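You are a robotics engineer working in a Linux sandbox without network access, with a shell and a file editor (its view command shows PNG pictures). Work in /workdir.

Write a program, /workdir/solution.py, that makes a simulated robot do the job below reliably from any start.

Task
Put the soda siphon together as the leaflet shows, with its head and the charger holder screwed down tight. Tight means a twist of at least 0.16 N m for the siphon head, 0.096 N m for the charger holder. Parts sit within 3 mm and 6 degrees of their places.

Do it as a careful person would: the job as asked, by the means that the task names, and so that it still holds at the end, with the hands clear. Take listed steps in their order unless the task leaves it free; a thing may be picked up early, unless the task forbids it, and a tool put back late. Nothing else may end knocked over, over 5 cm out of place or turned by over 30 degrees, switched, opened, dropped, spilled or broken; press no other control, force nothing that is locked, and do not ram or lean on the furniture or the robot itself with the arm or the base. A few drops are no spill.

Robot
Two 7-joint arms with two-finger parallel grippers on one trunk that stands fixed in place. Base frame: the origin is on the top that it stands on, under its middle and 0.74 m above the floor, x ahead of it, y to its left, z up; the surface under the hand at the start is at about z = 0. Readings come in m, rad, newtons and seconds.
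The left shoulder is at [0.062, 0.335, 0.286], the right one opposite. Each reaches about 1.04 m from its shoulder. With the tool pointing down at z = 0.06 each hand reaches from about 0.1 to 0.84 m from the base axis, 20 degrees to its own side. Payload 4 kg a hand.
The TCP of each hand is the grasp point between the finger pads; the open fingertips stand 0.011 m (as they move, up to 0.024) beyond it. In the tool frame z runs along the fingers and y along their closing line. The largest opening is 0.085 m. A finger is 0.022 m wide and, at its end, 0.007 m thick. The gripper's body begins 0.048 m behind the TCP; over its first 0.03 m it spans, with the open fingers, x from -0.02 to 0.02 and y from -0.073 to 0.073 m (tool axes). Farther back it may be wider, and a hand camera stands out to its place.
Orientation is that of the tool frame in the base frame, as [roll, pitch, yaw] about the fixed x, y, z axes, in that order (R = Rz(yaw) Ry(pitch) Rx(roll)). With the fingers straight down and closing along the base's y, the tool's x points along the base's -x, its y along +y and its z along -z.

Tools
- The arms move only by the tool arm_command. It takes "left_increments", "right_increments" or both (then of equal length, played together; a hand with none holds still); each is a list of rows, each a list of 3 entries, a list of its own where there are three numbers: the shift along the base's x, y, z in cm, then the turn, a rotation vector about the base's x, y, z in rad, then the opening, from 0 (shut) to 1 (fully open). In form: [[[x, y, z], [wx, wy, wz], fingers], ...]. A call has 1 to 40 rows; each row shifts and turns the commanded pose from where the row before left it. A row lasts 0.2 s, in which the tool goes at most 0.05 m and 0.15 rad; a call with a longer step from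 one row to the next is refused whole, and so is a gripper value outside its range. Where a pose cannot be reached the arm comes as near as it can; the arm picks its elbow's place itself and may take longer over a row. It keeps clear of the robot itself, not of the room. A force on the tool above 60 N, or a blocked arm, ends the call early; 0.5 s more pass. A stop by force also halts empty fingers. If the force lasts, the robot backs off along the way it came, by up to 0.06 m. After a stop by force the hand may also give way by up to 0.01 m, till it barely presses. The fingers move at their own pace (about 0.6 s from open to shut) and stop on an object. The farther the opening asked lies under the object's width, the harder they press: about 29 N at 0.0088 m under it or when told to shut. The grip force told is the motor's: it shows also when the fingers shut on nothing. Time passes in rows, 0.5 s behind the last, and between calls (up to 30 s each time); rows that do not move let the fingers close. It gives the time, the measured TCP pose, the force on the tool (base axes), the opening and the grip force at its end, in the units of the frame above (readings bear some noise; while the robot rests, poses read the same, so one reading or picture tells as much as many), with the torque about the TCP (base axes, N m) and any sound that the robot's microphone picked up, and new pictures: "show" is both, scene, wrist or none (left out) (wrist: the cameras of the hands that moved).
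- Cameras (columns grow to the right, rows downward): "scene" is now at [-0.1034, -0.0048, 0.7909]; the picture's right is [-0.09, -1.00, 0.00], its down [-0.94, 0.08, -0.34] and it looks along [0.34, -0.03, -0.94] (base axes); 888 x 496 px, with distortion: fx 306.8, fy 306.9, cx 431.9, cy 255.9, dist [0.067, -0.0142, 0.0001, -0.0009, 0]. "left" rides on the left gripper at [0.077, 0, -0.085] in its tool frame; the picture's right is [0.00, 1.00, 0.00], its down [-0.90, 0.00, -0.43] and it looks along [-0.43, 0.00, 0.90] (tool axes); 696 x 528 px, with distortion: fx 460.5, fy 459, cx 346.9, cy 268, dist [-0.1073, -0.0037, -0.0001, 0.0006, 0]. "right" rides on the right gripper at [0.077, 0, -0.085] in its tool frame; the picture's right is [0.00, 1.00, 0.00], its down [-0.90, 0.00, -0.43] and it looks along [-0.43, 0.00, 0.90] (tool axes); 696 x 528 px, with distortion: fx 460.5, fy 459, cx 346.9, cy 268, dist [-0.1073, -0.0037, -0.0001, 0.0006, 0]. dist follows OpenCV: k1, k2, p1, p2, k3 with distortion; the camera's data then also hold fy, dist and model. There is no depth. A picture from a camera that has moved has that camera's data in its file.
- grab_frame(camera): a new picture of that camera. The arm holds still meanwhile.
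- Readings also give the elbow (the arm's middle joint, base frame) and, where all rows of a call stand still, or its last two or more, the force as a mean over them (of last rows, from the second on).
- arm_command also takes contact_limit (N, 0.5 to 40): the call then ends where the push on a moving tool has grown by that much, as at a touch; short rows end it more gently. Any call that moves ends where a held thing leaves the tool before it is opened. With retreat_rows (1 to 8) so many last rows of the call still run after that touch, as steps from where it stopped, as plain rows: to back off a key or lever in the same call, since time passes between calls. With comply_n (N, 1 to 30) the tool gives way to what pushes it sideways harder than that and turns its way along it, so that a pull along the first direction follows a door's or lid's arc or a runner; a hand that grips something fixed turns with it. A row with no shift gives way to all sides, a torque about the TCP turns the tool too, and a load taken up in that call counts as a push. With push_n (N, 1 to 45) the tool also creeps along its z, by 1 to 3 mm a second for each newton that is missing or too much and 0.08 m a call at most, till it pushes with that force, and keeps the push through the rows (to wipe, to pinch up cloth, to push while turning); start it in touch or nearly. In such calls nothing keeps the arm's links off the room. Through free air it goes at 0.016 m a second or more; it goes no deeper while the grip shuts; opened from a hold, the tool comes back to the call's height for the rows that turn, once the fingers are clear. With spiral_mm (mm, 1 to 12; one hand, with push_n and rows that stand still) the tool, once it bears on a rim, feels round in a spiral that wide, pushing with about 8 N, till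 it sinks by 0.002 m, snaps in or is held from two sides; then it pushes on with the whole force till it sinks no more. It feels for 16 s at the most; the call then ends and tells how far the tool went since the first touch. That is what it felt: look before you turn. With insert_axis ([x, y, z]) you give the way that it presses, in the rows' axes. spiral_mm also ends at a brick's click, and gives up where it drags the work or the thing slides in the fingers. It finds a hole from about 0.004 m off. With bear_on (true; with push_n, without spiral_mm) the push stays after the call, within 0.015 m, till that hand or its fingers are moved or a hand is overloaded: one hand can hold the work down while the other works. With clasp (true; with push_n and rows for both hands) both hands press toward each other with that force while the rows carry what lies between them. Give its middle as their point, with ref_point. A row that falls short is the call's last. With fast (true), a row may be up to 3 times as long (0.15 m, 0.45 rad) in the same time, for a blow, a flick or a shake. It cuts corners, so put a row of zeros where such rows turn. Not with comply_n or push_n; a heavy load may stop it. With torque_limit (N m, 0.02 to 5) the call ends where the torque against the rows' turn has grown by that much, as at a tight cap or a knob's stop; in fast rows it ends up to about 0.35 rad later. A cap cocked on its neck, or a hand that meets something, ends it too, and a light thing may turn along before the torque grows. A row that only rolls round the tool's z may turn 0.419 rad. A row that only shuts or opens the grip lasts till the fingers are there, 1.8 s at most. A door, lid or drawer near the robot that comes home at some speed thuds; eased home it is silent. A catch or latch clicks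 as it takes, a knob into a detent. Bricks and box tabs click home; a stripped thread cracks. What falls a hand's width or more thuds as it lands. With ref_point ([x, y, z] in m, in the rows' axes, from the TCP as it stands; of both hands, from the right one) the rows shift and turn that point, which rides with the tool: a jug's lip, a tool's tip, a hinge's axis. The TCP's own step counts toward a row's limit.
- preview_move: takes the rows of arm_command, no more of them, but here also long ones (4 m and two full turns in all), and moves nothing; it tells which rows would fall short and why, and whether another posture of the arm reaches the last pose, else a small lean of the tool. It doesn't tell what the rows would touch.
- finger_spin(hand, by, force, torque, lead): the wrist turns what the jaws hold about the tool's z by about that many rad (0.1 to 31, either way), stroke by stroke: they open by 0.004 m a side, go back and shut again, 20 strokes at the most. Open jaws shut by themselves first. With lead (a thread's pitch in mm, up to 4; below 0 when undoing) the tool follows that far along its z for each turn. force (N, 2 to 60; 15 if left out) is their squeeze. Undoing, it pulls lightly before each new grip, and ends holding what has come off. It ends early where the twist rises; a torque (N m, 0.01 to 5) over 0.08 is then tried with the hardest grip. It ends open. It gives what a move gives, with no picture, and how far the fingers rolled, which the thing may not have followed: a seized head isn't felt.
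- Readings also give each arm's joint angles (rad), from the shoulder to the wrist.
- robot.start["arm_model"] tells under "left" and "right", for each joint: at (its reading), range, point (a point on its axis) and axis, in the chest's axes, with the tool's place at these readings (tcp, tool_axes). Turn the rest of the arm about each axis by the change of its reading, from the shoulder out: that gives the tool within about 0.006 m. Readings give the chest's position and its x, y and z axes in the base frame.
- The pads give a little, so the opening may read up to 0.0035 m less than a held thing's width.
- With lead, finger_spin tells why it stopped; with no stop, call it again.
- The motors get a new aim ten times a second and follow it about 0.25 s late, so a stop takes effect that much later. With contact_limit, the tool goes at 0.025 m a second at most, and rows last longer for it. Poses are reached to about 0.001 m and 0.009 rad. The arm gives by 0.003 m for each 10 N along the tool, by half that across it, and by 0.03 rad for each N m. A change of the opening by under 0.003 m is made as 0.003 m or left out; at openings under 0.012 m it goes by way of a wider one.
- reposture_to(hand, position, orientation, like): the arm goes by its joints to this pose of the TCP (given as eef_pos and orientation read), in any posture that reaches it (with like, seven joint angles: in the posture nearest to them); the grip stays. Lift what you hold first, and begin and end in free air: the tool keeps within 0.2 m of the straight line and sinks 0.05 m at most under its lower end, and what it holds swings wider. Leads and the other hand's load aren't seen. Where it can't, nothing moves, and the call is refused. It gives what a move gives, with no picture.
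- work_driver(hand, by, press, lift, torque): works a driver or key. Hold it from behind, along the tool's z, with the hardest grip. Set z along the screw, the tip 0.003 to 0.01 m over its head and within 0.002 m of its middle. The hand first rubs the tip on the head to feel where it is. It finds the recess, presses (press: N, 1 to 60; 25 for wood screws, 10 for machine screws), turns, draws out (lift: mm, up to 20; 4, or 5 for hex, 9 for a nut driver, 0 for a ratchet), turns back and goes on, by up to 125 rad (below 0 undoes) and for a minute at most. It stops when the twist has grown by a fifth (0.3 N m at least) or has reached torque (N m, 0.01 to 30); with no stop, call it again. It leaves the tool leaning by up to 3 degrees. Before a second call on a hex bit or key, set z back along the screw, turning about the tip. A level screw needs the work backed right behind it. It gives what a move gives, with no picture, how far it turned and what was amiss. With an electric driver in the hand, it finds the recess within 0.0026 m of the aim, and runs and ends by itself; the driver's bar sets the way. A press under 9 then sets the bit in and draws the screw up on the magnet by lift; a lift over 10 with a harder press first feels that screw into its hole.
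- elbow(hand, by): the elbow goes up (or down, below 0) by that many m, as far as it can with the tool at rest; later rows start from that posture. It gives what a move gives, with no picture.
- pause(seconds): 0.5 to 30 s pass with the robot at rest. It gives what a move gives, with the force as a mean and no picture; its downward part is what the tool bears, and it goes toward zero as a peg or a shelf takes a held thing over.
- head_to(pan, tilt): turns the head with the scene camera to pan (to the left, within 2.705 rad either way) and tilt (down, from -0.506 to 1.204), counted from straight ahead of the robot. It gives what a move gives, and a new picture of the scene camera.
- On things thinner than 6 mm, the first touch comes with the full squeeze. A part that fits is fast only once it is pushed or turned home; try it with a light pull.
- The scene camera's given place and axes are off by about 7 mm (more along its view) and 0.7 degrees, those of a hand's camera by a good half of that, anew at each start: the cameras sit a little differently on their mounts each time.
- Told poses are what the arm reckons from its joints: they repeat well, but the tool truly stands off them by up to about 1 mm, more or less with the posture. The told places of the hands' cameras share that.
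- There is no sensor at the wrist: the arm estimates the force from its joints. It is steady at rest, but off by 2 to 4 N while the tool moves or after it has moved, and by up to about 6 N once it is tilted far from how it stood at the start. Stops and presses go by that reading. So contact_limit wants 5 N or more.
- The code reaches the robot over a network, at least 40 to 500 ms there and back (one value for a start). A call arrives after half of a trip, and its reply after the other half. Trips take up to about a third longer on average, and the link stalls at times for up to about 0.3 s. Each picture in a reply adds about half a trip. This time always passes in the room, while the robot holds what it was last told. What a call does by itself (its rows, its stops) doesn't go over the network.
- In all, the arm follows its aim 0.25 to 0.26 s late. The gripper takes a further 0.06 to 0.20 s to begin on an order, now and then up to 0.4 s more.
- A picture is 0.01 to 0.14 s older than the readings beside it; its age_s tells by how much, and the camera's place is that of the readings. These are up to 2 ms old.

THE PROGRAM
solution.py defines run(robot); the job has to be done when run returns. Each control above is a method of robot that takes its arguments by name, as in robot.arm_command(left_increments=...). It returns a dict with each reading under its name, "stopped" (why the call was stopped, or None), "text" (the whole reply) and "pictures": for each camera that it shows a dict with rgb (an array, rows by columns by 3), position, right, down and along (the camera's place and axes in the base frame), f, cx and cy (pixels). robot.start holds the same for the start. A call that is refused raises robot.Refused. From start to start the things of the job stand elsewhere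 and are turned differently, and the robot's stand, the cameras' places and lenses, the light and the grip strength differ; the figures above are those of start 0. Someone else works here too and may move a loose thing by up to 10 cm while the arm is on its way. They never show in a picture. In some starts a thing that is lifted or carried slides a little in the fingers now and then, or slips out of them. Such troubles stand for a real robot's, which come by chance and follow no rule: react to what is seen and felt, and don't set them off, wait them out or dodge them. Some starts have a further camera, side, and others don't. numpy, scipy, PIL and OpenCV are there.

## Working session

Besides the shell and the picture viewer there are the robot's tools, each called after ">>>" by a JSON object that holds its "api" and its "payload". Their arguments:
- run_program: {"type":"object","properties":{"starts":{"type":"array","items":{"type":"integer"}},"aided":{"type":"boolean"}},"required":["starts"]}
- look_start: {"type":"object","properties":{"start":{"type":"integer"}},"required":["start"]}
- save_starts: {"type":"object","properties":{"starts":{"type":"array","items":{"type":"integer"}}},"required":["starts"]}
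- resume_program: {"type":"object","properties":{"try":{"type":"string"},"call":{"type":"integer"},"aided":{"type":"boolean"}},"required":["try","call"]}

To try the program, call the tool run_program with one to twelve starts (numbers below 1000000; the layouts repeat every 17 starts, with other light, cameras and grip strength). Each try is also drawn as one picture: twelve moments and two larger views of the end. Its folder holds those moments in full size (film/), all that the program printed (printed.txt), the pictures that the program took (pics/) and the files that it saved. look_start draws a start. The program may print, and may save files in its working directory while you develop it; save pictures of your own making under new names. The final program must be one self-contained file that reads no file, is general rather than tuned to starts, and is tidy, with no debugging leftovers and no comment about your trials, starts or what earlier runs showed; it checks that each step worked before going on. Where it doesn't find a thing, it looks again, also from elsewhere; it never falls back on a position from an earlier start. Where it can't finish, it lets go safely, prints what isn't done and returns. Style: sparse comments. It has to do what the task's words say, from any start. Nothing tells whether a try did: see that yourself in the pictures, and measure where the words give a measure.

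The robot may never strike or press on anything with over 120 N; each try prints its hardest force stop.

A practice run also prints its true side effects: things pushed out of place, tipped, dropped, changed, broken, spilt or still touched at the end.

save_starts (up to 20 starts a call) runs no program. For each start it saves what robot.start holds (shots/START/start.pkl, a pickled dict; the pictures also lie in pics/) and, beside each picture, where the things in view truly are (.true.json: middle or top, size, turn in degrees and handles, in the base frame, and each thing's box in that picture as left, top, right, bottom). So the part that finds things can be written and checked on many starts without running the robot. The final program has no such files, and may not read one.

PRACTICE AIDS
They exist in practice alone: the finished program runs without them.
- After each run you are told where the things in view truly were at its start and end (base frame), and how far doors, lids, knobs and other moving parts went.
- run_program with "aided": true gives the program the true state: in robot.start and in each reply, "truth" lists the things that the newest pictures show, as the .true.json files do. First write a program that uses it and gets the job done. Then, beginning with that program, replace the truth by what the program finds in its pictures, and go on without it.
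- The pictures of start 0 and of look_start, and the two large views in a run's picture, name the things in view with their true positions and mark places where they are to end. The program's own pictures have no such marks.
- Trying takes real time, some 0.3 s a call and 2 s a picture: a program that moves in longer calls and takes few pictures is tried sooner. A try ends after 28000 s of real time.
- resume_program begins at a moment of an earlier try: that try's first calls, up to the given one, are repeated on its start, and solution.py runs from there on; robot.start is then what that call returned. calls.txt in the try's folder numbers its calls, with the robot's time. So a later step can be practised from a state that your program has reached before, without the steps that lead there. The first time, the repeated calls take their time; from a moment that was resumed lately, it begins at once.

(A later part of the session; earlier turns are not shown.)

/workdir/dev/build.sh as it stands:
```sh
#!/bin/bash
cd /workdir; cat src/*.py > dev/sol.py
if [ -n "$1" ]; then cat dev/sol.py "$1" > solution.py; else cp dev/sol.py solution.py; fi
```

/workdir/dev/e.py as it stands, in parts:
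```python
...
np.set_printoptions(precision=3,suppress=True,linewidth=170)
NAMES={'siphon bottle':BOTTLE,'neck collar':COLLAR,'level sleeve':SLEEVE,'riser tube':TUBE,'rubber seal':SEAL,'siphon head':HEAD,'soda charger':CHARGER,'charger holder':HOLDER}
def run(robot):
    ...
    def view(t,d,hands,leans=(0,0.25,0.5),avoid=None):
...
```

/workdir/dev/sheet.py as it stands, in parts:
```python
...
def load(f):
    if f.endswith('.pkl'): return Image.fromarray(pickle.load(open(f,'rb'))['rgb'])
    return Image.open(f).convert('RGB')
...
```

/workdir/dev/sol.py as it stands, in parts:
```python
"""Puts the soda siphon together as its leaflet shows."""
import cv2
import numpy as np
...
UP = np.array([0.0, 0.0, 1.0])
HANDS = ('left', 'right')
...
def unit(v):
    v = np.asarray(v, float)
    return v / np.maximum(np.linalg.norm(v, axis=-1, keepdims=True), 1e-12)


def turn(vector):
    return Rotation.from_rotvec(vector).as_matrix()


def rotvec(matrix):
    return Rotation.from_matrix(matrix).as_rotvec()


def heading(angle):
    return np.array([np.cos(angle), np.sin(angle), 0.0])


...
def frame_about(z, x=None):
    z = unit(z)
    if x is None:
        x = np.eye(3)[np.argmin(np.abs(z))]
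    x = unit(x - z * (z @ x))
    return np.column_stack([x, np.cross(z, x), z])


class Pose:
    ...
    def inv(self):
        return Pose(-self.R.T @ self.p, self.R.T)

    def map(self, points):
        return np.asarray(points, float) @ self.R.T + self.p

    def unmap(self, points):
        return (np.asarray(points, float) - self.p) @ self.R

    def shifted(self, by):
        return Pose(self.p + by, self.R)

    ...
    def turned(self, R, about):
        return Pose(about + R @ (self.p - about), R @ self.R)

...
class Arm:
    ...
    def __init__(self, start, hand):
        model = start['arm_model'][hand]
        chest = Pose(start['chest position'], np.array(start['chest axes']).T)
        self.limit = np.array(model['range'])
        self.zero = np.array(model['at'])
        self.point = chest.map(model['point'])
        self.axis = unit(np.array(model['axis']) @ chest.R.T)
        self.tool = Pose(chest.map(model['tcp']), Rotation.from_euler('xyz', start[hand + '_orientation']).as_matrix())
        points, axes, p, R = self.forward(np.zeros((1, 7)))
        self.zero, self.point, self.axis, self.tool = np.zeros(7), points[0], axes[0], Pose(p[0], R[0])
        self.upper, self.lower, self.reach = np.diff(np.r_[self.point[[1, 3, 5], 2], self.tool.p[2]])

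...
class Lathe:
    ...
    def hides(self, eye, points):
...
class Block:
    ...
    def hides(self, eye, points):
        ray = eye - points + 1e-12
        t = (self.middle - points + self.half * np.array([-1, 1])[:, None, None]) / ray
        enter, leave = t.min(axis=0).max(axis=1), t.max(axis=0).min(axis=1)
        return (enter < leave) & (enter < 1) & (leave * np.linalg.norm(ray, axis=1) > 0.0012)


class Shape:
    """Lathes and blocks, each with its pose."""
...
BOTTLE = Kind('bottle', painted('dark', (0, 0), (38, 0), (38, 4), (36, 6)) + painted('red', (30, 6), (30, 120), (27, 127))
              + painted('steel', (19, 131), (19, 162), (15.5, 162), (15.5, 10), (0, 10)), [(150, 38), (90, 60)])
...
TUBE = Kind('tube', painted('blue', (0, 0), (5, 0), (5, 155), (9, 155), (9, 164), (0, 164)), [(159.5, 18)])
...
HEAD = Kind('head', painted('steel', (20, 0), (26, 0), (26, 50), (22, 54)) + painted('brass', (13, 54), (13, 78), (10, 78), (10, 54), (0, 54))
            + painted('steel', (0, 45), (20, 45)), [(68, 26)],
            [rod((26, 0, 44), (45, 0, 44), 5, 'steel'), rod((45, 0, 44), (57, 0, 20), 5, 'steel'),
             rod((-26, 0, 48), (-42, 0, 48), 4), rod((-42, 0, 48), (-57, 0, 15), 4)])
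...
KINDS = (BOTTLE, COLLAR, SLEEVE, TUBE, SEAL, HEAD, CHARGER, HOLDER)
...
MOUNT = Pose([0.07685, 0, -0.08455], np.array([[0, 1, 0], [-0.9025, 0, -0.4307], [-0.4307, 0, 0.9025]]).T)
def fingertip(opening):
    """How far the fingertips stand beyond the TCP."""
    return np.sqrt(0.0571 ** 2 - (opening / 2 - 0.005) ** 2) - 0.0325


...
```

View /workdir/pics/a.png

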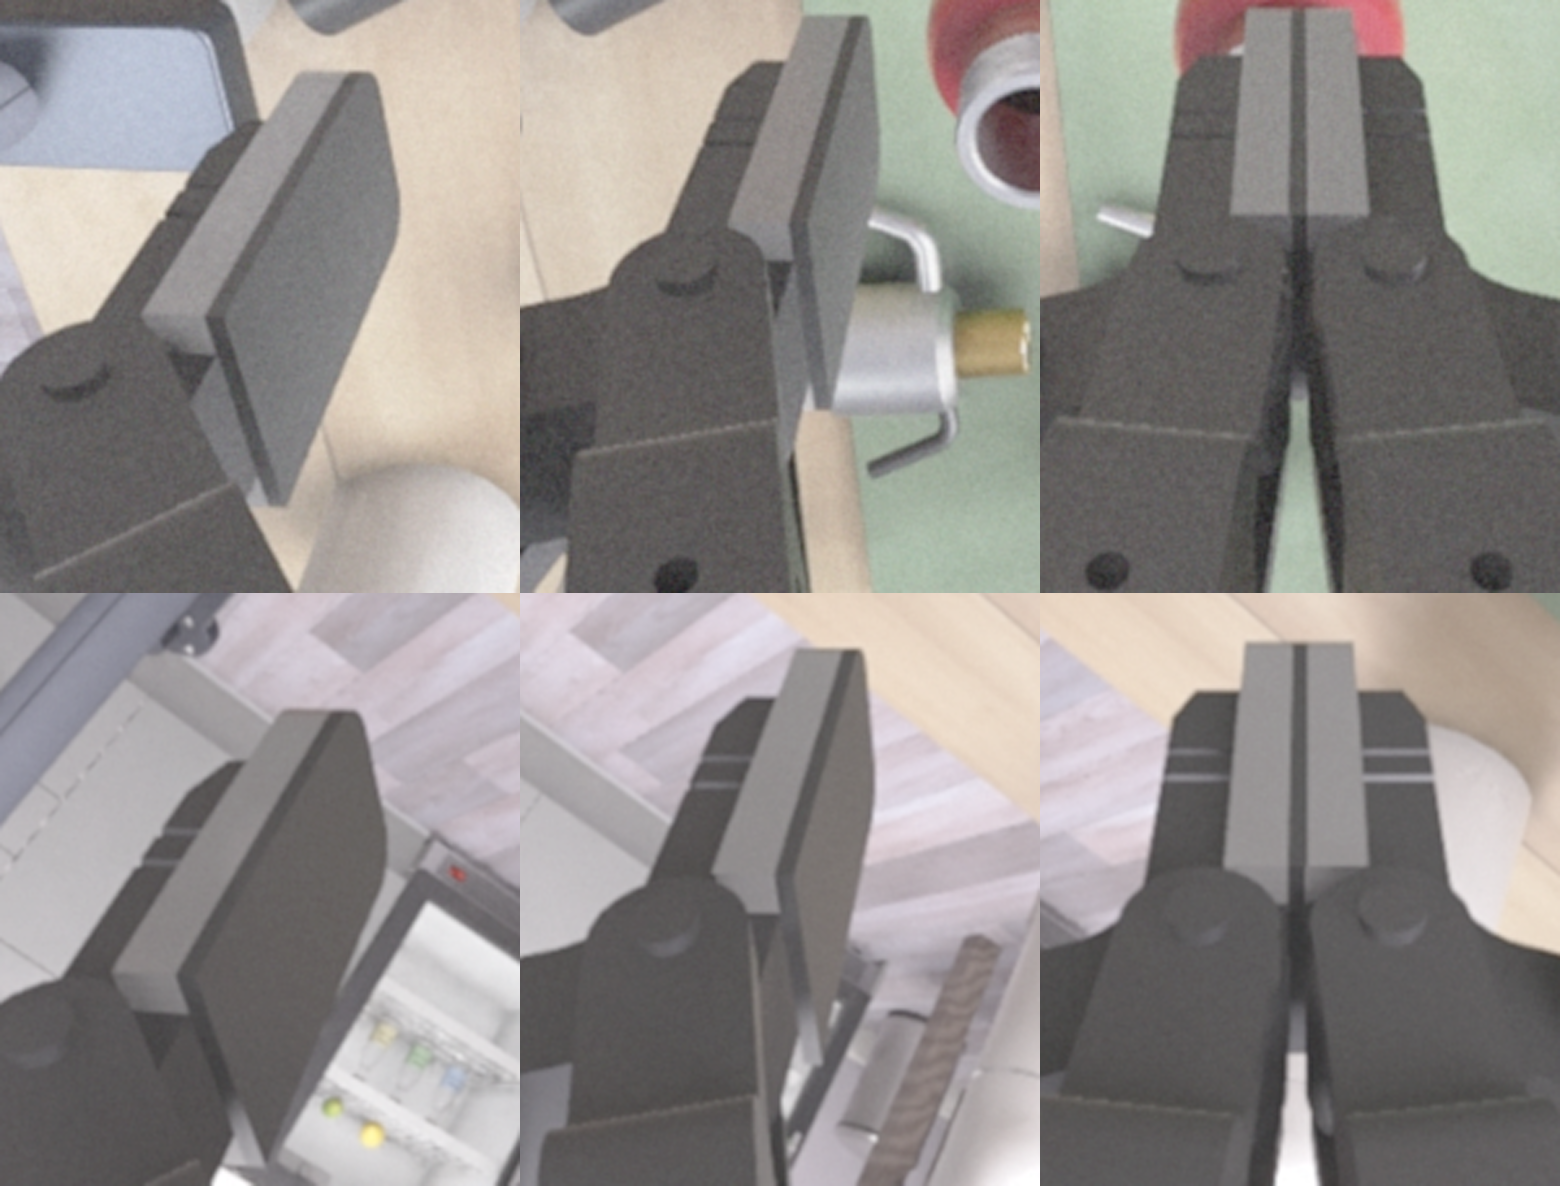

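```bash
cd /workdir; cat > src/50_fit.py <<'EOF'


# ---------------------------------------------------------------- fitting shapes to pictures

def sample(image, uv):
    flat = np.ascontiguousarray(uv.reshape(-1, uv.shape[-2], 2), np.float32)
    values = cv2.remap(image, flat, None, cv2.INTER_LINEAR, borderMode=cv2.BORDER_REPLICATE)
    return values.reshape(uv.shape[:-1] + image.shape[2:])


def told_eye(picture):
    axes = np.column_stack([picture['right'], picture['down'], picture['along']])
    return Pose(picture['position'], Rotation.from_matrix(axes).as_matrix())


class Shot:
    """A picture, where it was taken from, and what of the robot blocks the view."""

    def __init__(self, picture, eye, screen=Shape(), tool=None):
        self.eye, self.screen, self.tool = eye, screen, tool
        self.focal = np.array([picture['f'], picture.get('fy', picture['f'])])
        self.centre = np.array([picture['cx'], picture['cy']])
        self.dist = np.array(picture.get('dist', np.zeros(5)), float)
        self.rgb = cv2.GaussianBlur(picture['rgb'].astype(np.float32), (0, 0), 0.7)
        self.size = np.array(self.rgb.shape[1::-1])
        self.tones = self.rgb @ np.array([[0.3, 0.5, 0.2], [1.2, -1.2, 0], [-0.5, -0.5, 1]], np.float32).T
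        self.cache = {}

    def within(self, frame):
        """The same picture with its geometry in another frame."""
        other = copy.copy(self)
        other.eye, other.screen = frame.inv() @ self.eye, self.screen.at(frame.inv())
        return other

    def project(self, points):
        local = self.eye.unmap(points)
        xy = local[..., :2] / np.maximum(local[..., 2:], 0.005)
        r2 = (xy ** 2).sum(axis=-1, keepdims=True)
        k1, k2, p1, p2, k3 = self.dist
        skewed = 2 * xy * (xy @ np.array([p2, p1]))[..., None] + r2 * [p2, p1]
        bent = np.minimum(r2, 2.0 if k1 < 0 else 4.0)
        return (xy * (1 + bent * (k1 + bent * (k2 + bent * k3))) + skewed * (r2 < 4)) * self.focal + self.centre

    def rays(self, uv):
        matrix = np.array([[self.focal[0], 0, self.centre[0]], [0, self.focal[1], self.centre[1]], [0, 0, 1]])
        xy = cv2.undistortPoints(np.asarray(uv, float).reshape(-1, 1, 2), matrix, self.dist)[:, 0]
        return unit(np.c_[xy, np.ones(len(xy))] @ self.eye.R.T)

    def on_level(self, uv, z):
        rays = self.rays(uv)
        return self.eye.p + rays * ((z - self.eye.p[2]) / np.minimum(rays[:, 2:], -0.05))

    def pixel_size(self, point):
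        return np.linalg.norm(point - self.eye.p) / self.focal[0]

    def shows(self, points, others=Shape(), border=4):
        uv = self.project(points)
        seen = ((uv > border) & (uv < self.size - 1 - border)).all(axis=1) & (self.eye.unmap(points)[:, 2] > 0.02)
        seen[seen] = ~(self.screen + others).hides(self.eye.p, points[seen])
        return seen

    def outline(self, shape, middle, others=Shape(), pixels=4):
        """Visible outline points of a shape, their pixels and normals, and the share of the outline in view."""
        points, tangents = shape.outline(self.eye.p, pixels * self.pixel_size(middle))
        seen = self.shows(points, others)
        points, tangents = points[seen], tangents[seen]
        uv = self.project(points)
        normals = unit(self.project(points + 1e-4 * tangents) - uv)[:, ::-1] * [1, -1]
        return points, uv, normals, seen.mean() if len(seen) else 0.0

    def edges(self, uv, normals, reach):
        """For each point the offset of the likeliest edge along its normal, and that edge's strength from 0 to 1."""
        steps = np.arange(-np.ceil(2 * reach) - 2, np.ceil(2 * reach) + 2.1, 0.5)
        line = uv[:, None] + steps[:, None] * normals[:, None]
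        side = (normals[:, ::-1] * [1, -1])[:, None]
        tones = sum(sample(self.tones, line + k * side) for k in (-1.2, 0, 1.2)) / 3
        slope = np.linalg.norm(tones[:, 2:] - tones[:, :-2], axis=-1)
        before, at, after = slope[:, :-2], slope[:, 1:-1], slope[:, 2:]
        strength = at ** 2 / (at ** 2 + (3 + 0.04 * tones[:, 2:-2, 0]) ** 2) * ((at > before) & (at >= after))
        offset = steps[2:-2] + 0.25 * (before - after) / np.minimum(before - 2 * at + after, -1e-6) * (strength > 0)
        best = (strength * np.exp(-0.5 * (offset / reach) ** 2)).argmax(axis=1)
        return offset[np.arange(len(uv)), best], strength[np.arange(len(uv)), best]


class Fit:
    """A pose, how well the pictures bear it out (0 to 1), and the share of the outline that was in view."""

    def __init__(self, pose, support=0.0, seen=0.0):
        self.pose, self.support, self.seen = pose, support, seen


def nudged(pose, pivot, twist):
    return pose.turned(turn(twist[3:6]), pivot).shifted(twist[:3])


def fit(shapes, pose, middle, shots, prior=None, others=Shape(), reaches=(5, 3, 2, 1.2, 1.2), play=0.0003):
    """Moves a shape (or one shape per shot) till its outline lies on edges. Each camera may be off by `play`."""
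    shapes = shapes if isinstance(shapes, list) else [shapes] * len(shots)
    slip, support, seen = np.zeros((len(shots), 2)), 0.0, 0.0
    for reach in reaches:
        pivot = pose.map(middle)
        rows, misses, weights, seen = [], [], [], 0.0
        for i, (shot, shape) in enumerate(zip(shots, shapes)):
            points, uv, normals, share = shot.outline(shape.at(pose), pivot, others)
            if len(points) < 6:
                continue
            seen = max(seen, share)
            offset, strength = shot.edges(uv + slip[i], normals, reach)
            pull = np.stack([((shot.project(points + 1e-5 * axis) - uv) * normals).sum(axis=1) / 1e-5 for axis in np.eye(3)], axis=1)
            row = np.zeros((len(points), 6 + slip.size))
            row[:, :3], row[:, 3:6], row[:, 6 + 2 * i:8 + 2 * i] = pull, np.cross(points - pivot, pull), normals
            rows.append(row)
            misses.append(offset)
            weights.append(np.c_[strength, np.full(len(points), min(1, 60 / len(points)))])
        if not rows:
            return Fit(pose)
        A, miss, (strength, thinning) = np.vstack(rows), np.concatenate(misses), np.vstack(weights).T
        firm = np.repeat([shot.pixel_size(pivot) / (play if len(shots) > 1 else 1e-6) for shot in shots], 2)
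        B, b = np.diag(np.r_[np.full(3, 100.0), np.full(3, 4.0), firm]), np.r_[np.zeros(6), -firm * slip.ravel()]
        if prior is not None:
            now = prior(pose)
            change = np.stack([(prior(nudged(pose, pivot, 1e-5 * axis)) - now) / 1e-5 for axis in np.eye(6)], axis=1)
            B, b = np.vstack([B, np.c_[change, np.zeros((len(now), slip.size))]]), np.r_[b, -now]
        step = np.zeros(A.shape[1])
        for scale in (1.0, 0.6, 0.4, 0.4):
            weight = 4 * strength * thinning / (1 + ((miss - A @ step) / (scale * reach)) ** 2) ** 2
            step = np.linalg.solve(A.T @ (weight[:, None] * A) + B.T @ B, A.T @ (weight * miss) + B.T @ b)
        pose, slip = nudged(pose, pivot, step), slip + step[6:].reshape(-1, 2)
        support = float(np.mean(strength * np.exp(-0.5 * (miss - A @ step) ** 2)))
    return Fit(pose, support, seen)


class Wire:
    """Straight edges that hide nothing."""
    middle, bound = np.zeros(3), 0.0

    def __init__(self, ends):
        self.ends = np.array(ends, float)

    def outline(self, eye, spacing):
        counts = np.maximum(2, (np.linalg.norm(self.ends[:, 1] - self.ends[:, 0], axis=1) / spacing).astype(int))
        points = [np.linspace(a, b, n) for (a, b), n in zip(self.ends, counts)]
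        return np.vstack(points), np.repeat(unit(self.ends[:, 1] - self.ends[:, 0]), counts, axis=0)


# Edges of a finger pad in mm: along the tool's x, outward from the pad's face, and from the fingertip.
PAD_EDGES = np.array([
    [(-7, 0, 0), (7, 0, 0)],
    [(-11, 0, -5), (-11, 0, -24)],
    [(10, 1.8, -0.6), (10, 6.3, -0.6)],
    [(11, 7.5, -4), (11, 7.5, -35)],
    [(11, 1.3, -4), (11, 1.3, -35)],
    [(7, 14, -10), (7, 14, -28)],
]) / 1000


def pad_wire(opening):
    edges = PAD_EDGES if opening > 0.02 else PAD_EDGES[[2, 3, 5]]
    edges = edges + [0, opening / 2, fingertip(opening)]
    return Shape(Wire(np.vstack([edges, edges * [1, -1, 1]])))


def finger_screen(opening):
    """What the fingers hide from the hand's camera, in the tool frame."""
    y, tip = opening / 2, fingertip(opening)
    boxes = [((-0.0118, y - 0.0006, tip - 0.04), (0.0118, y + 0.008, tip + 0.001)),
             ((-0.008, y, tip - 0.04), (0.008, y + 0.0155, tip - 0.005)),
             ((-0.015, y + 0.001, -0.07), (0.015, y + 0.022, tip - 0.036)),
             ((-0.012, y + 0.01, -0.08), (0.012, y + 0.04, tip - 0.043)),
             ((-0.012, y + 0.02, -0.08), (0.012, y + 0.07, tip - 0.055))]
    return Shape(*[Block(np.array(low) * flip, np.array(high) * flip) for low, high in boxes for flip in ([1, 1, 1], [1, -1, 1])])


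def calibrate(pictures, openings):
    """The camera's true place on the hand, from the finger pads that it sees."""
    shots, wires = [Shot(picture, MOUNT) for picture in pictures], [pad_wire(opening) for opening in openings]
    grid = np.stack(np.meshgrid(np.arange(-40, 41, 1.5), np.arange(-40, 41, 1.5)), axis=-1).reshape(-1, 2)
    trials = []
    for depth in np.arange(-0.008, 0.0081, 0.002):
        pose = Pose(depth * unit(-MOUNT.p), np.eye(3))
        score = sum(edge_match(shot, *shot.outline(wire.at(pose), pose.p, pixels=6)[1:3], grid) for shot, wire in zip(shots, wires))
        trials.append((score.max(), pose.shifted(MOUNT.R[:, :2] @ grid[score.argmax()] * -MOUNT.unmap(pose.p)[2] / -shots[0].focal)))
    trials.sort(key=lambda trial: -trial[0])
    fits = [fit(wires, pose, np.zeros(3), shots, lambda p: rotvec(p.R) / 0.004, reaches=(3, 2, 2, 1.2, 1.2, 1.2), play=0.00003)
            for _, pose in trials[:3]]
    best = max(fits, key=lambda found: found.support)
    return best.pose.inv() @ MOUNT, best.support


def edge_match(shot, uv, normals, shifts):
    """How well an outline lies on edges of its own direction, for each shift of it in the picture."""
    if 'grain' not in shot.cache:
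        dx, dy = (cv2.Sobel(shot.tones, cv2.CV_32F, *order) / 8 for order in ((1, 0), (0, 1)))
        xx, xy, yy = (dx * dx).sum(axis=2), (dx * dy).sum(axis=2), (dy * dy).sum(axis=2)
        grain = np.dstack([xx - yy, 2 * xy]) / (xx + yy + (3 + 0.04 * shot.tones[..., 0]) ** 2)[..., None]
        shot.cache['grain'] = cv2.GaussianBlur(grain, (0, 0), 0.8)
    grain = sample(shot.cache['grain'], uv + shifts[:, None])
    match = grain[..., 0] * (normals[:, 0] ** 2 - normals[:, 1] ** 2) + grain[..., 1] * 2 * normals[:, 0] * normals[:, 1]
    return np.maximum(match, 0).mean(axis=1)
EOF
sed -i 's/^import cv2$/import copy\n\nimport cv2/; /least_squares/d' src/10_base.py
cat > dev/vis.py <<'EOF'
from sol import *
import pickle, glob, os, time
np.set_printoptions(precision=2,suppress=True,linewidth=170)
def L(f): return pickle.load(open(f,'rb'))
NAMES={'siphon bottle':'bottle','neck collar':'collar','level sleeve':'sleeve','riser tube':'tube','rubber seal':'seal','siphon head':'head','soda charger':'charger','charger holder':'holder'}
def overlay(shot,shapes,middle,half=None,zoom=4,others=Shape(),size=400,gamma=0.75):
    c=shot.project(middle); half=half or 50
    z=size/(2*half); M=np.array([[z,0,size/2-z*c[0]],[0,z,size/2-z*c[1]]])
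    im=cv2.warpAffine((255*(np.clip(shot.rgb,0,255)/255)**gamma).astype(np.uint8),M,(size,size),flags=cv2.INTER_CUBIC)
    for sh,col in zip(shapes,[(255,0,255),(0,255,255),(255,255,0)]*5):
        uv=shot.outline(sh,middle,others,pixels=max(1.5,7/z))[1]
        for u in uv@M[:,:2].T+M[:,2]: cv2.circle(im,(int(round(u[0]*16)),int(round(u[1]*16))),14,col,-1,cv2.LINE_AA,4)
    return im
def tile(ims,cols,f='/workdir/pics/a.png'):
    ims=list(ims)
    while len(ims)%cols: ims.append(ims[0]*0)
    cv2.imwrite(f,np.vstack([np.hstack(ims[i:i+cols]) for i in range(0,len(ims),cols)])[...,::-1])
def label(im,t): cv2.putText(im,t,(4,14),0,0.45,(255,255,0),1,cv2.LINE_AA); return im
EOF
dev/build.sh; cd dev; cat > t_cal.py <<'EOF'
from vis import *
M={}; ims=[]
for s in range(17):
    for h in HANDS:
        P=[L(f'../data/{s}/finger_{h}{w}.pkl') for w in (85,40,0)]; W=[p['read'][h+'_opening'] for p in P]
        m,sup=calibrate(P,W); M[s,h]=m
        print(s,h[0],(m.p-MOUNT.p)*1000,np.degrees(rotvec(m.R@MOUNT.R.T)),round(sup,2))
        if s in (0,7) and h=='left':
            for p,w in zip(P,W): ims.append(overlay(Shot(p,m),[pad_wire(w)],np.array([0,-w/2-0.005,0.003]),70,size=500))
tile(ims,3); pickle.dump({k:(v.p,v.R) for k,v in M.items()},open('mounts.pkl','wb'))
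D=np.array([np.r_[(m.p-MOUNT.p)*1000,np.degrees(rotvec(m.R@MOUNT.R.T))] for m in M.values()]); print(D.mean(0),D.std(0))
EOF
time python3 t_cal.py | tail -12
```

```text
Traceback (most recent call last):
  File "/workdir/dev/t_cal.py", line 6, in <module>
    m,sup=calibrate(P,W); M[s,h]=m
          ~~~~~~~~~^^^^^
  File "/workdir/dev/sol.py", line 739, in calibrate
    trials.append((score.max(), pose.shifted(MOUNT.R[:, :2] @ grid[score.argmax()] * -MOUNT.unmap(pose.p)[2] / -shots[0].focal)))
                                             ~~~~~~~~~~~~~~~~~~~~~~~~~~~~~~~~~~~~~~~~~~~~~~~~~~~~~~~~~~~~~~~~^~~~~~~~~~~~~~~~~
ValueError: operands could not be broadcast together with shapes (3,) (2,) 

real	0m0.570s
user	0m0.657s
sys	0m0.088s
```

View /workdir/pics/a.png

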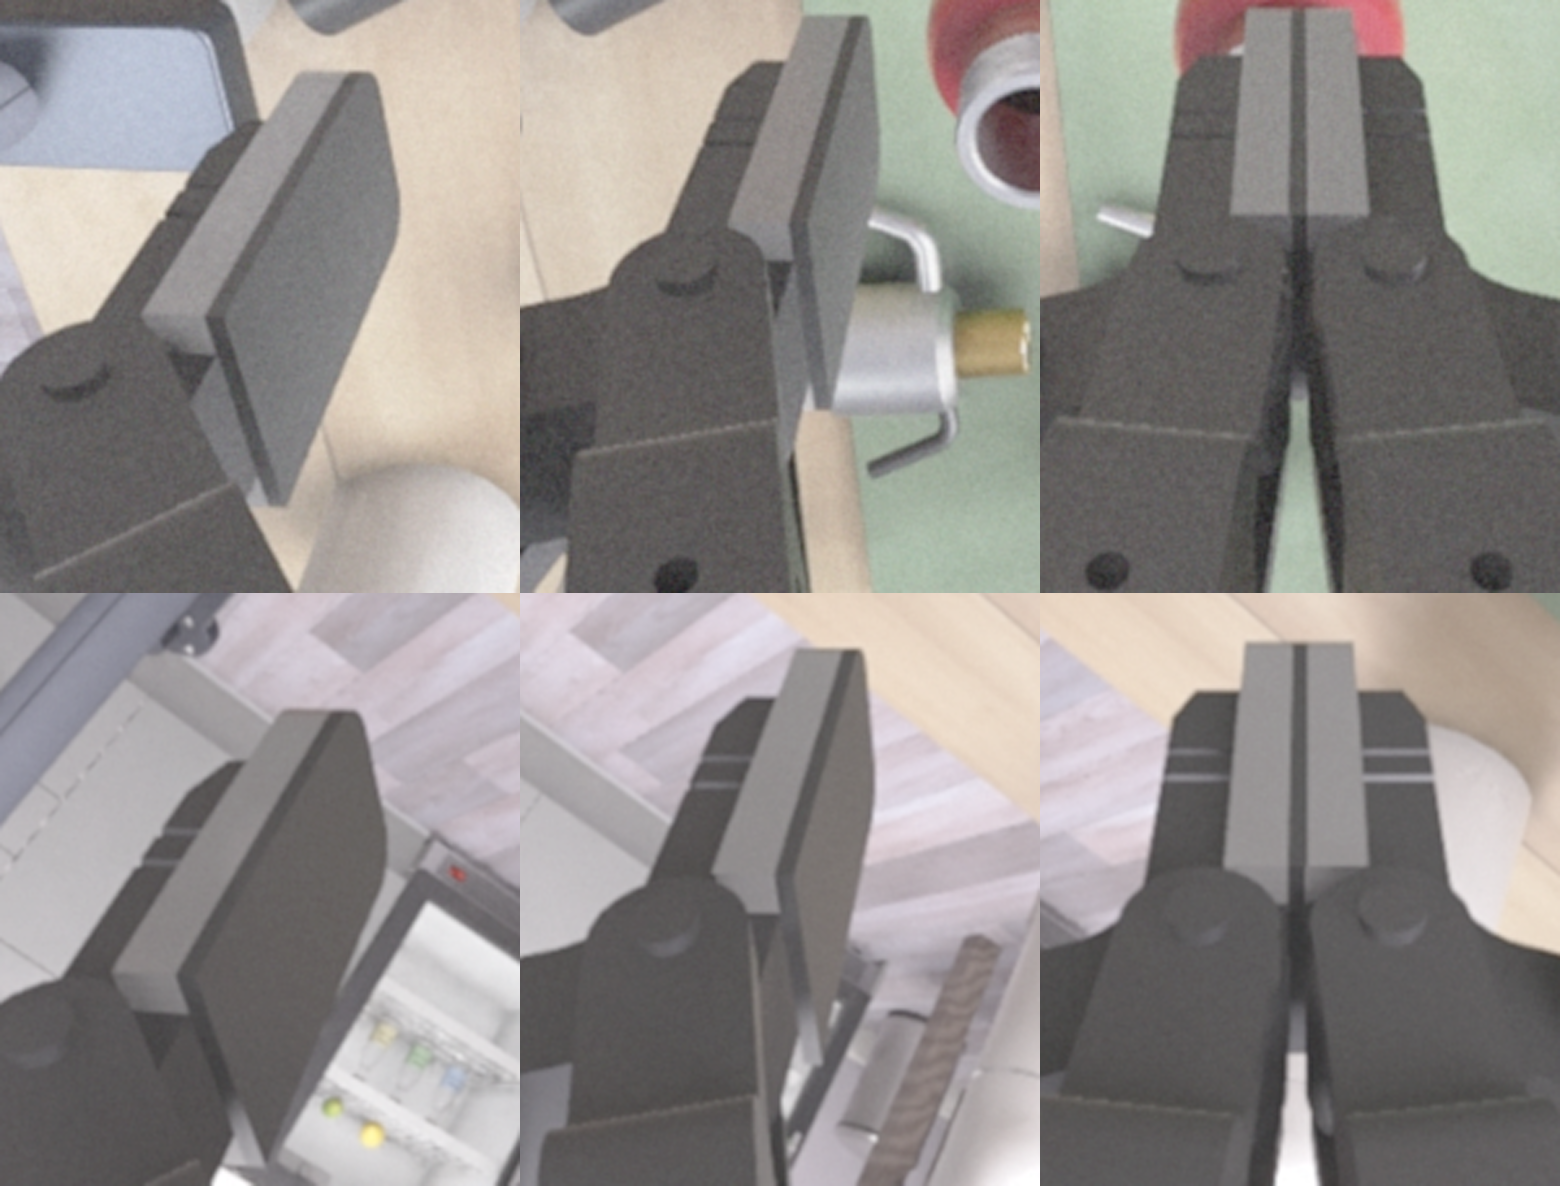

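```bash
cd /workdir; python3 - <<'EOF'
f='src/50_fit.py'; s=open(f).read()
s=s.replace("""        trials.append((score.max(), pose.shifted(MOUNT.R[:, :2] @ grid[score.argmax()] * -MOUNT.unmap(pose.p)[2] / -shots[0].focal)))
""","""        shift = grid[score.argmax()] / shots[0].focal * MOUNT.unmap(pose.p)[2]
        trials.append((score.max(), pose.shifted(MOUNT.R[:, :2] @ shift)))
""")
open(f,'w').write(s)
EOF
dev/build.sh; cd dev; time python3 t_cal.py | tail -12
```

```text
11 r [-1.44 -0.42 -4.61] [-0.5   0.07  0.27] 0.32
12 l [-4.02  1.46  9.26] [0.26 0.03 0.04] 0.33
12 r [0.42 0.73 0.31] [ 0.02  0.03 -0.25] 0.35
13 l [-2.94 -1.29  3.23] [0.26 0.14 0.25] 0.38
13 r [-2.08 -1.33  6.78] [-0.25 -0.01 -0.18] 0.34
14 l [2.7  0.95 0.98] [0.47 0.02 0.26] 0.35
14 r [-3.37 -0.25  1.  ] [0.01 0.16 0.47] 0.37
15 l [-1.72 -1.09 -3.09] [-0.08  0.21  0.12] 0.36
15 r [ 0.11 -2.6   9.03] [0.   0.07 0.5 ] 0.31
16 l [-4.92 -0.94  6.01] [-0.25  0.09 -0.21] 0.37
16 r [ 3.21 -0.19 -8.6 ] [ 0.07  0.06 -0.08] 0.35
[-0.01 -0.11  0.07  0.01  0.07  0.05] [2.83 1.71 4.67 0.23 0.06 0.23]
real	0m11.705s
user	0m12.075s
sys	0m0.638s
```

```bash
cd /workdir/dev; cat >> vis.py <<'EOF'
KIND={k.name:k for k in KINDS}
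def mounts(): return {k:Pose(*v) for k,v in L('/workdir/dev/mounts.pkl').items()}
def mkshot(p,M):
    h=p['hand']; tool=told_eye(p)@MOUNT.inv()
    return Shot(p,tool@M,finger_screen(p['read'][h+'_opening']).at(tool),tool)
def shots_of(s,pat,M):
    out=[]
    for f in sorted(glob.glob(f'/workdir/data/{s}/{pat}.pkl')):
        p=L(f); sh=mkshot(p,M[s,p['hand']]); sh.hand=p['hand']; sh.file=f; out.append(sh)
    return out
def truth(s): return {NAMES.get(n,n):t for n,t in L(f'/workdir/data/{s}/scene.pkl')['truth'].items()}
def saveposes(P): pickle.dump({k:(v.p,v.R) for k,v in P.items()},open('/workdir/dev/poses.pkl','wb'))
def loadposes(): return {k:Pose(*v) for k,v in L('/workdir/dev/poses.pkl').items()}
EOF
cat > t_init.py <<'EOF'
from vis import *
M=mounts(); P={}
for s in range(17):
    T=truth(s); row=[]
    for k in KINDS:
        S=shots_of(s,k.name+'?',M)
        if not S: continue
        t=T[k.name]; c=np.array(t['centre']); ti=np.radians(t['tilt']); ya=np.radians(t['yaw'])
        if t['tilt']==0: Rs=[np.eye(3)]
        elif t['tilt']<40: Rs=[turn(ti*heading(a)) for a in np.arange(4)*np.pi/2]
        else: Rs=[frame_about(np.sin(ti)*heading(ya+d)+np.cos(ti)*UP,heading(ya))@turn(r*UP) for d in (-np.pi/2,np.pi/2) for r in ((-.3,0,.3) if k is HEAD else (0,))]
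        F=[fit(k.shape,Pose(c-R@k.body.middle,R),k.body.middle,S,reaches=(8,5,3,2,1.2,1.2),play=0.001) for R in Rs]
        f=max(F,key=lambda f:f.support); P[s,k.name]=f.pose
        row.append(f'{k.name[:4]} {f.support:.2f} {np.linalg.norm(f.pose.map(k.body.middle)-c)*1000:.1f}')
    print(s,' | '.join(row))
saveposes(P)
EOF
time python3 t_init.py; cat > t_ov.py <<'EOF'
from vis import *
import sys
M=mounts(); P=loadposes(); ims=[]
for a in sys.argv[2:]:
    s,n,i=a.split(','); s=int(s); k=KIND[n]; sh=shots_of(s,n+i,M)[0]; c=P[s,n].map(k.body.middle)
    f=fit(k.shape,P[s,n],k.body.middle,[sh],reaches=(3,2,1.2))
    half=max(0.022,(0.062 if k is HEAD else k.body.bound)*(0.8 if k in (BOTTLE,TUBE) else 1.1))/sh.pixel_size(c)
    ims.append(label(overlay(sh,[k.shape.at(f.pose)],c,half,size=480),a+' %.2f'%f.support))
tile(ims,int(sys.argv[1]))
EOF
python3 t_ov.py 4 0,head,0 0,head,1 1,head,0 0,holder,0 0,bottle,0 7,bottle,1 0,sleeve,1 0,tube,1 3,charger,0 0,charger,0 0,seal,0 0,collar,0
```

```text
0 bott 0.56 2.0 | coll 0.74 1.3 | slee 0.51 1.1 | tube 0.67 2.7 | seal 0.83 1.0 | head 0.28 2.9 | char 0.61 4.3 | hold 0.57 2.1
1 bott 0.55 1.2 | coll 0.78 1.1 | slee 0.65 2.4 | tube 0.73 2.3 | seal 0.80 1.4 | head 0.32 4.5 | char 0.65 2.1 | hold 0.62 2.1
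2 bott 0.55 1.3 | coll 0.75 1.3 | slee 0.64 1.7 | tube 0.77 2.5 | seal 0.71 1.1 | head 0.32 3.9 | char 0.66 1.9 | hold 0.12 5.2
3 bott 0.56 0.6 | coll 0.69 1.5 | slee 0.58 2.0 | tube 0.77 1.8 | seal 0.80 1.7 | head 0.34 2.0 | char 0.60 4.6 | hold 0.06 6.8
4 bott 0.57 1.6 | coll 0.79 1.2 | slee 0.54 0.6 | tube 0.69 2.2 | seal 0.79 1.1 | head 0.34 2.6 | char 0.57 4.4 | hold 0.67 0.7
5 bott 0.51 1.5 | coll 0.70 1.4 | slee 0.51 1.6 | tube 0.74 2.7 | seal 0.82 0.6 | head 0.30 4.0 | char 0.63 4.7 | hold 0.64 1.6
6 bott 0.55 2.0 | coll 0.67 1.4 | slee 0.62 2.5 | tube 0.71 3.7 | seal 0.67 2.3 | head 0.34 2.1 | char 0.53 5.4 | hold 0.62 8.0
7 bott 0.52 1.4 | coll 0.65 0.8 | slee 0.63 1.1 | tube 0.68 3.0 | seal 0.80 0.3 | head 0.31 3.8 | char 0.60 4.2 | hold 0.67 0.5
8 bott 0.55 2.4 | coll 0.67 0.5 | slee 0.70 2.2 | tube 0.74 3.4 | seal 0.80 1.5 | head 0.31 13.5 | char 0.69 3.3 | hold 0.10 3.9
9 bott 0.52 6.6 | coll 0.74 8.5 | slee 0.52 3.4 | tube 0.65 7.6 | seal 0.82 7.7 | head 0.28 6.0 | char 0.63 10.2 | hold 0.58 6.9
10 bott 0.57 1.5 | coll 0.79 1.7 | slee 0.60 1.5 | tube 0.75 3.2 | seal 0.84 1.1 | head 0.42 4.1 | char 0.66 3.8 | hold 0.07 4.7
11 bott 0.61 0.9 | coll 0.69 0.8 | slee 0.62 2.0 | tube 0.75 2.8 | seal 0.84 0.8 | head 0.34 3.3 | char 0.59 4.8 | hold 0.76 1.5
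12 bott 0.49 3.1 | coll 0.61 0.9 | slee 0.67 1.8 | tube 0.77 2.4 | seal 0.82 0.9 | head 0.36 5.2 | char 0.58 3.4 | hold 0.58 0.5
13 coll 0.71 9.6 | slee 0.76 7.5 | tube 0.64 8.0 | seal 0.86 8.7 | head 0.33 6.2 | char 0.57 8.0 | hold 0.57 12.5
14 bott 0.54 1.4 | coll 0.73 0.9 | slee 0.56 1.4 | tube 0.73 3.1 | seal 0.82 3.0 | head 0.33 3.5 | char 0.56 3.7
15 bott 0.55 0.9 | coll 0.75 1.0 | slee 0.68 1.9 | tube 0.77 3.8 | seal 0.81 1.7 | head 0.33 3.8 | char 0.58 4.5 | hold 0.12 2.1
16 bott 0.53 2.2 | coll 0.74 2.2 | slee 0.47 3.4 | tube 0.70 3.6 | seal 0.79 2.0 | head 0.29 1.8 | char 0.59 4.3 | hold 0.68 1.5
real	0m9.871s
user	0m9.615s
sys	0m0.253s
```

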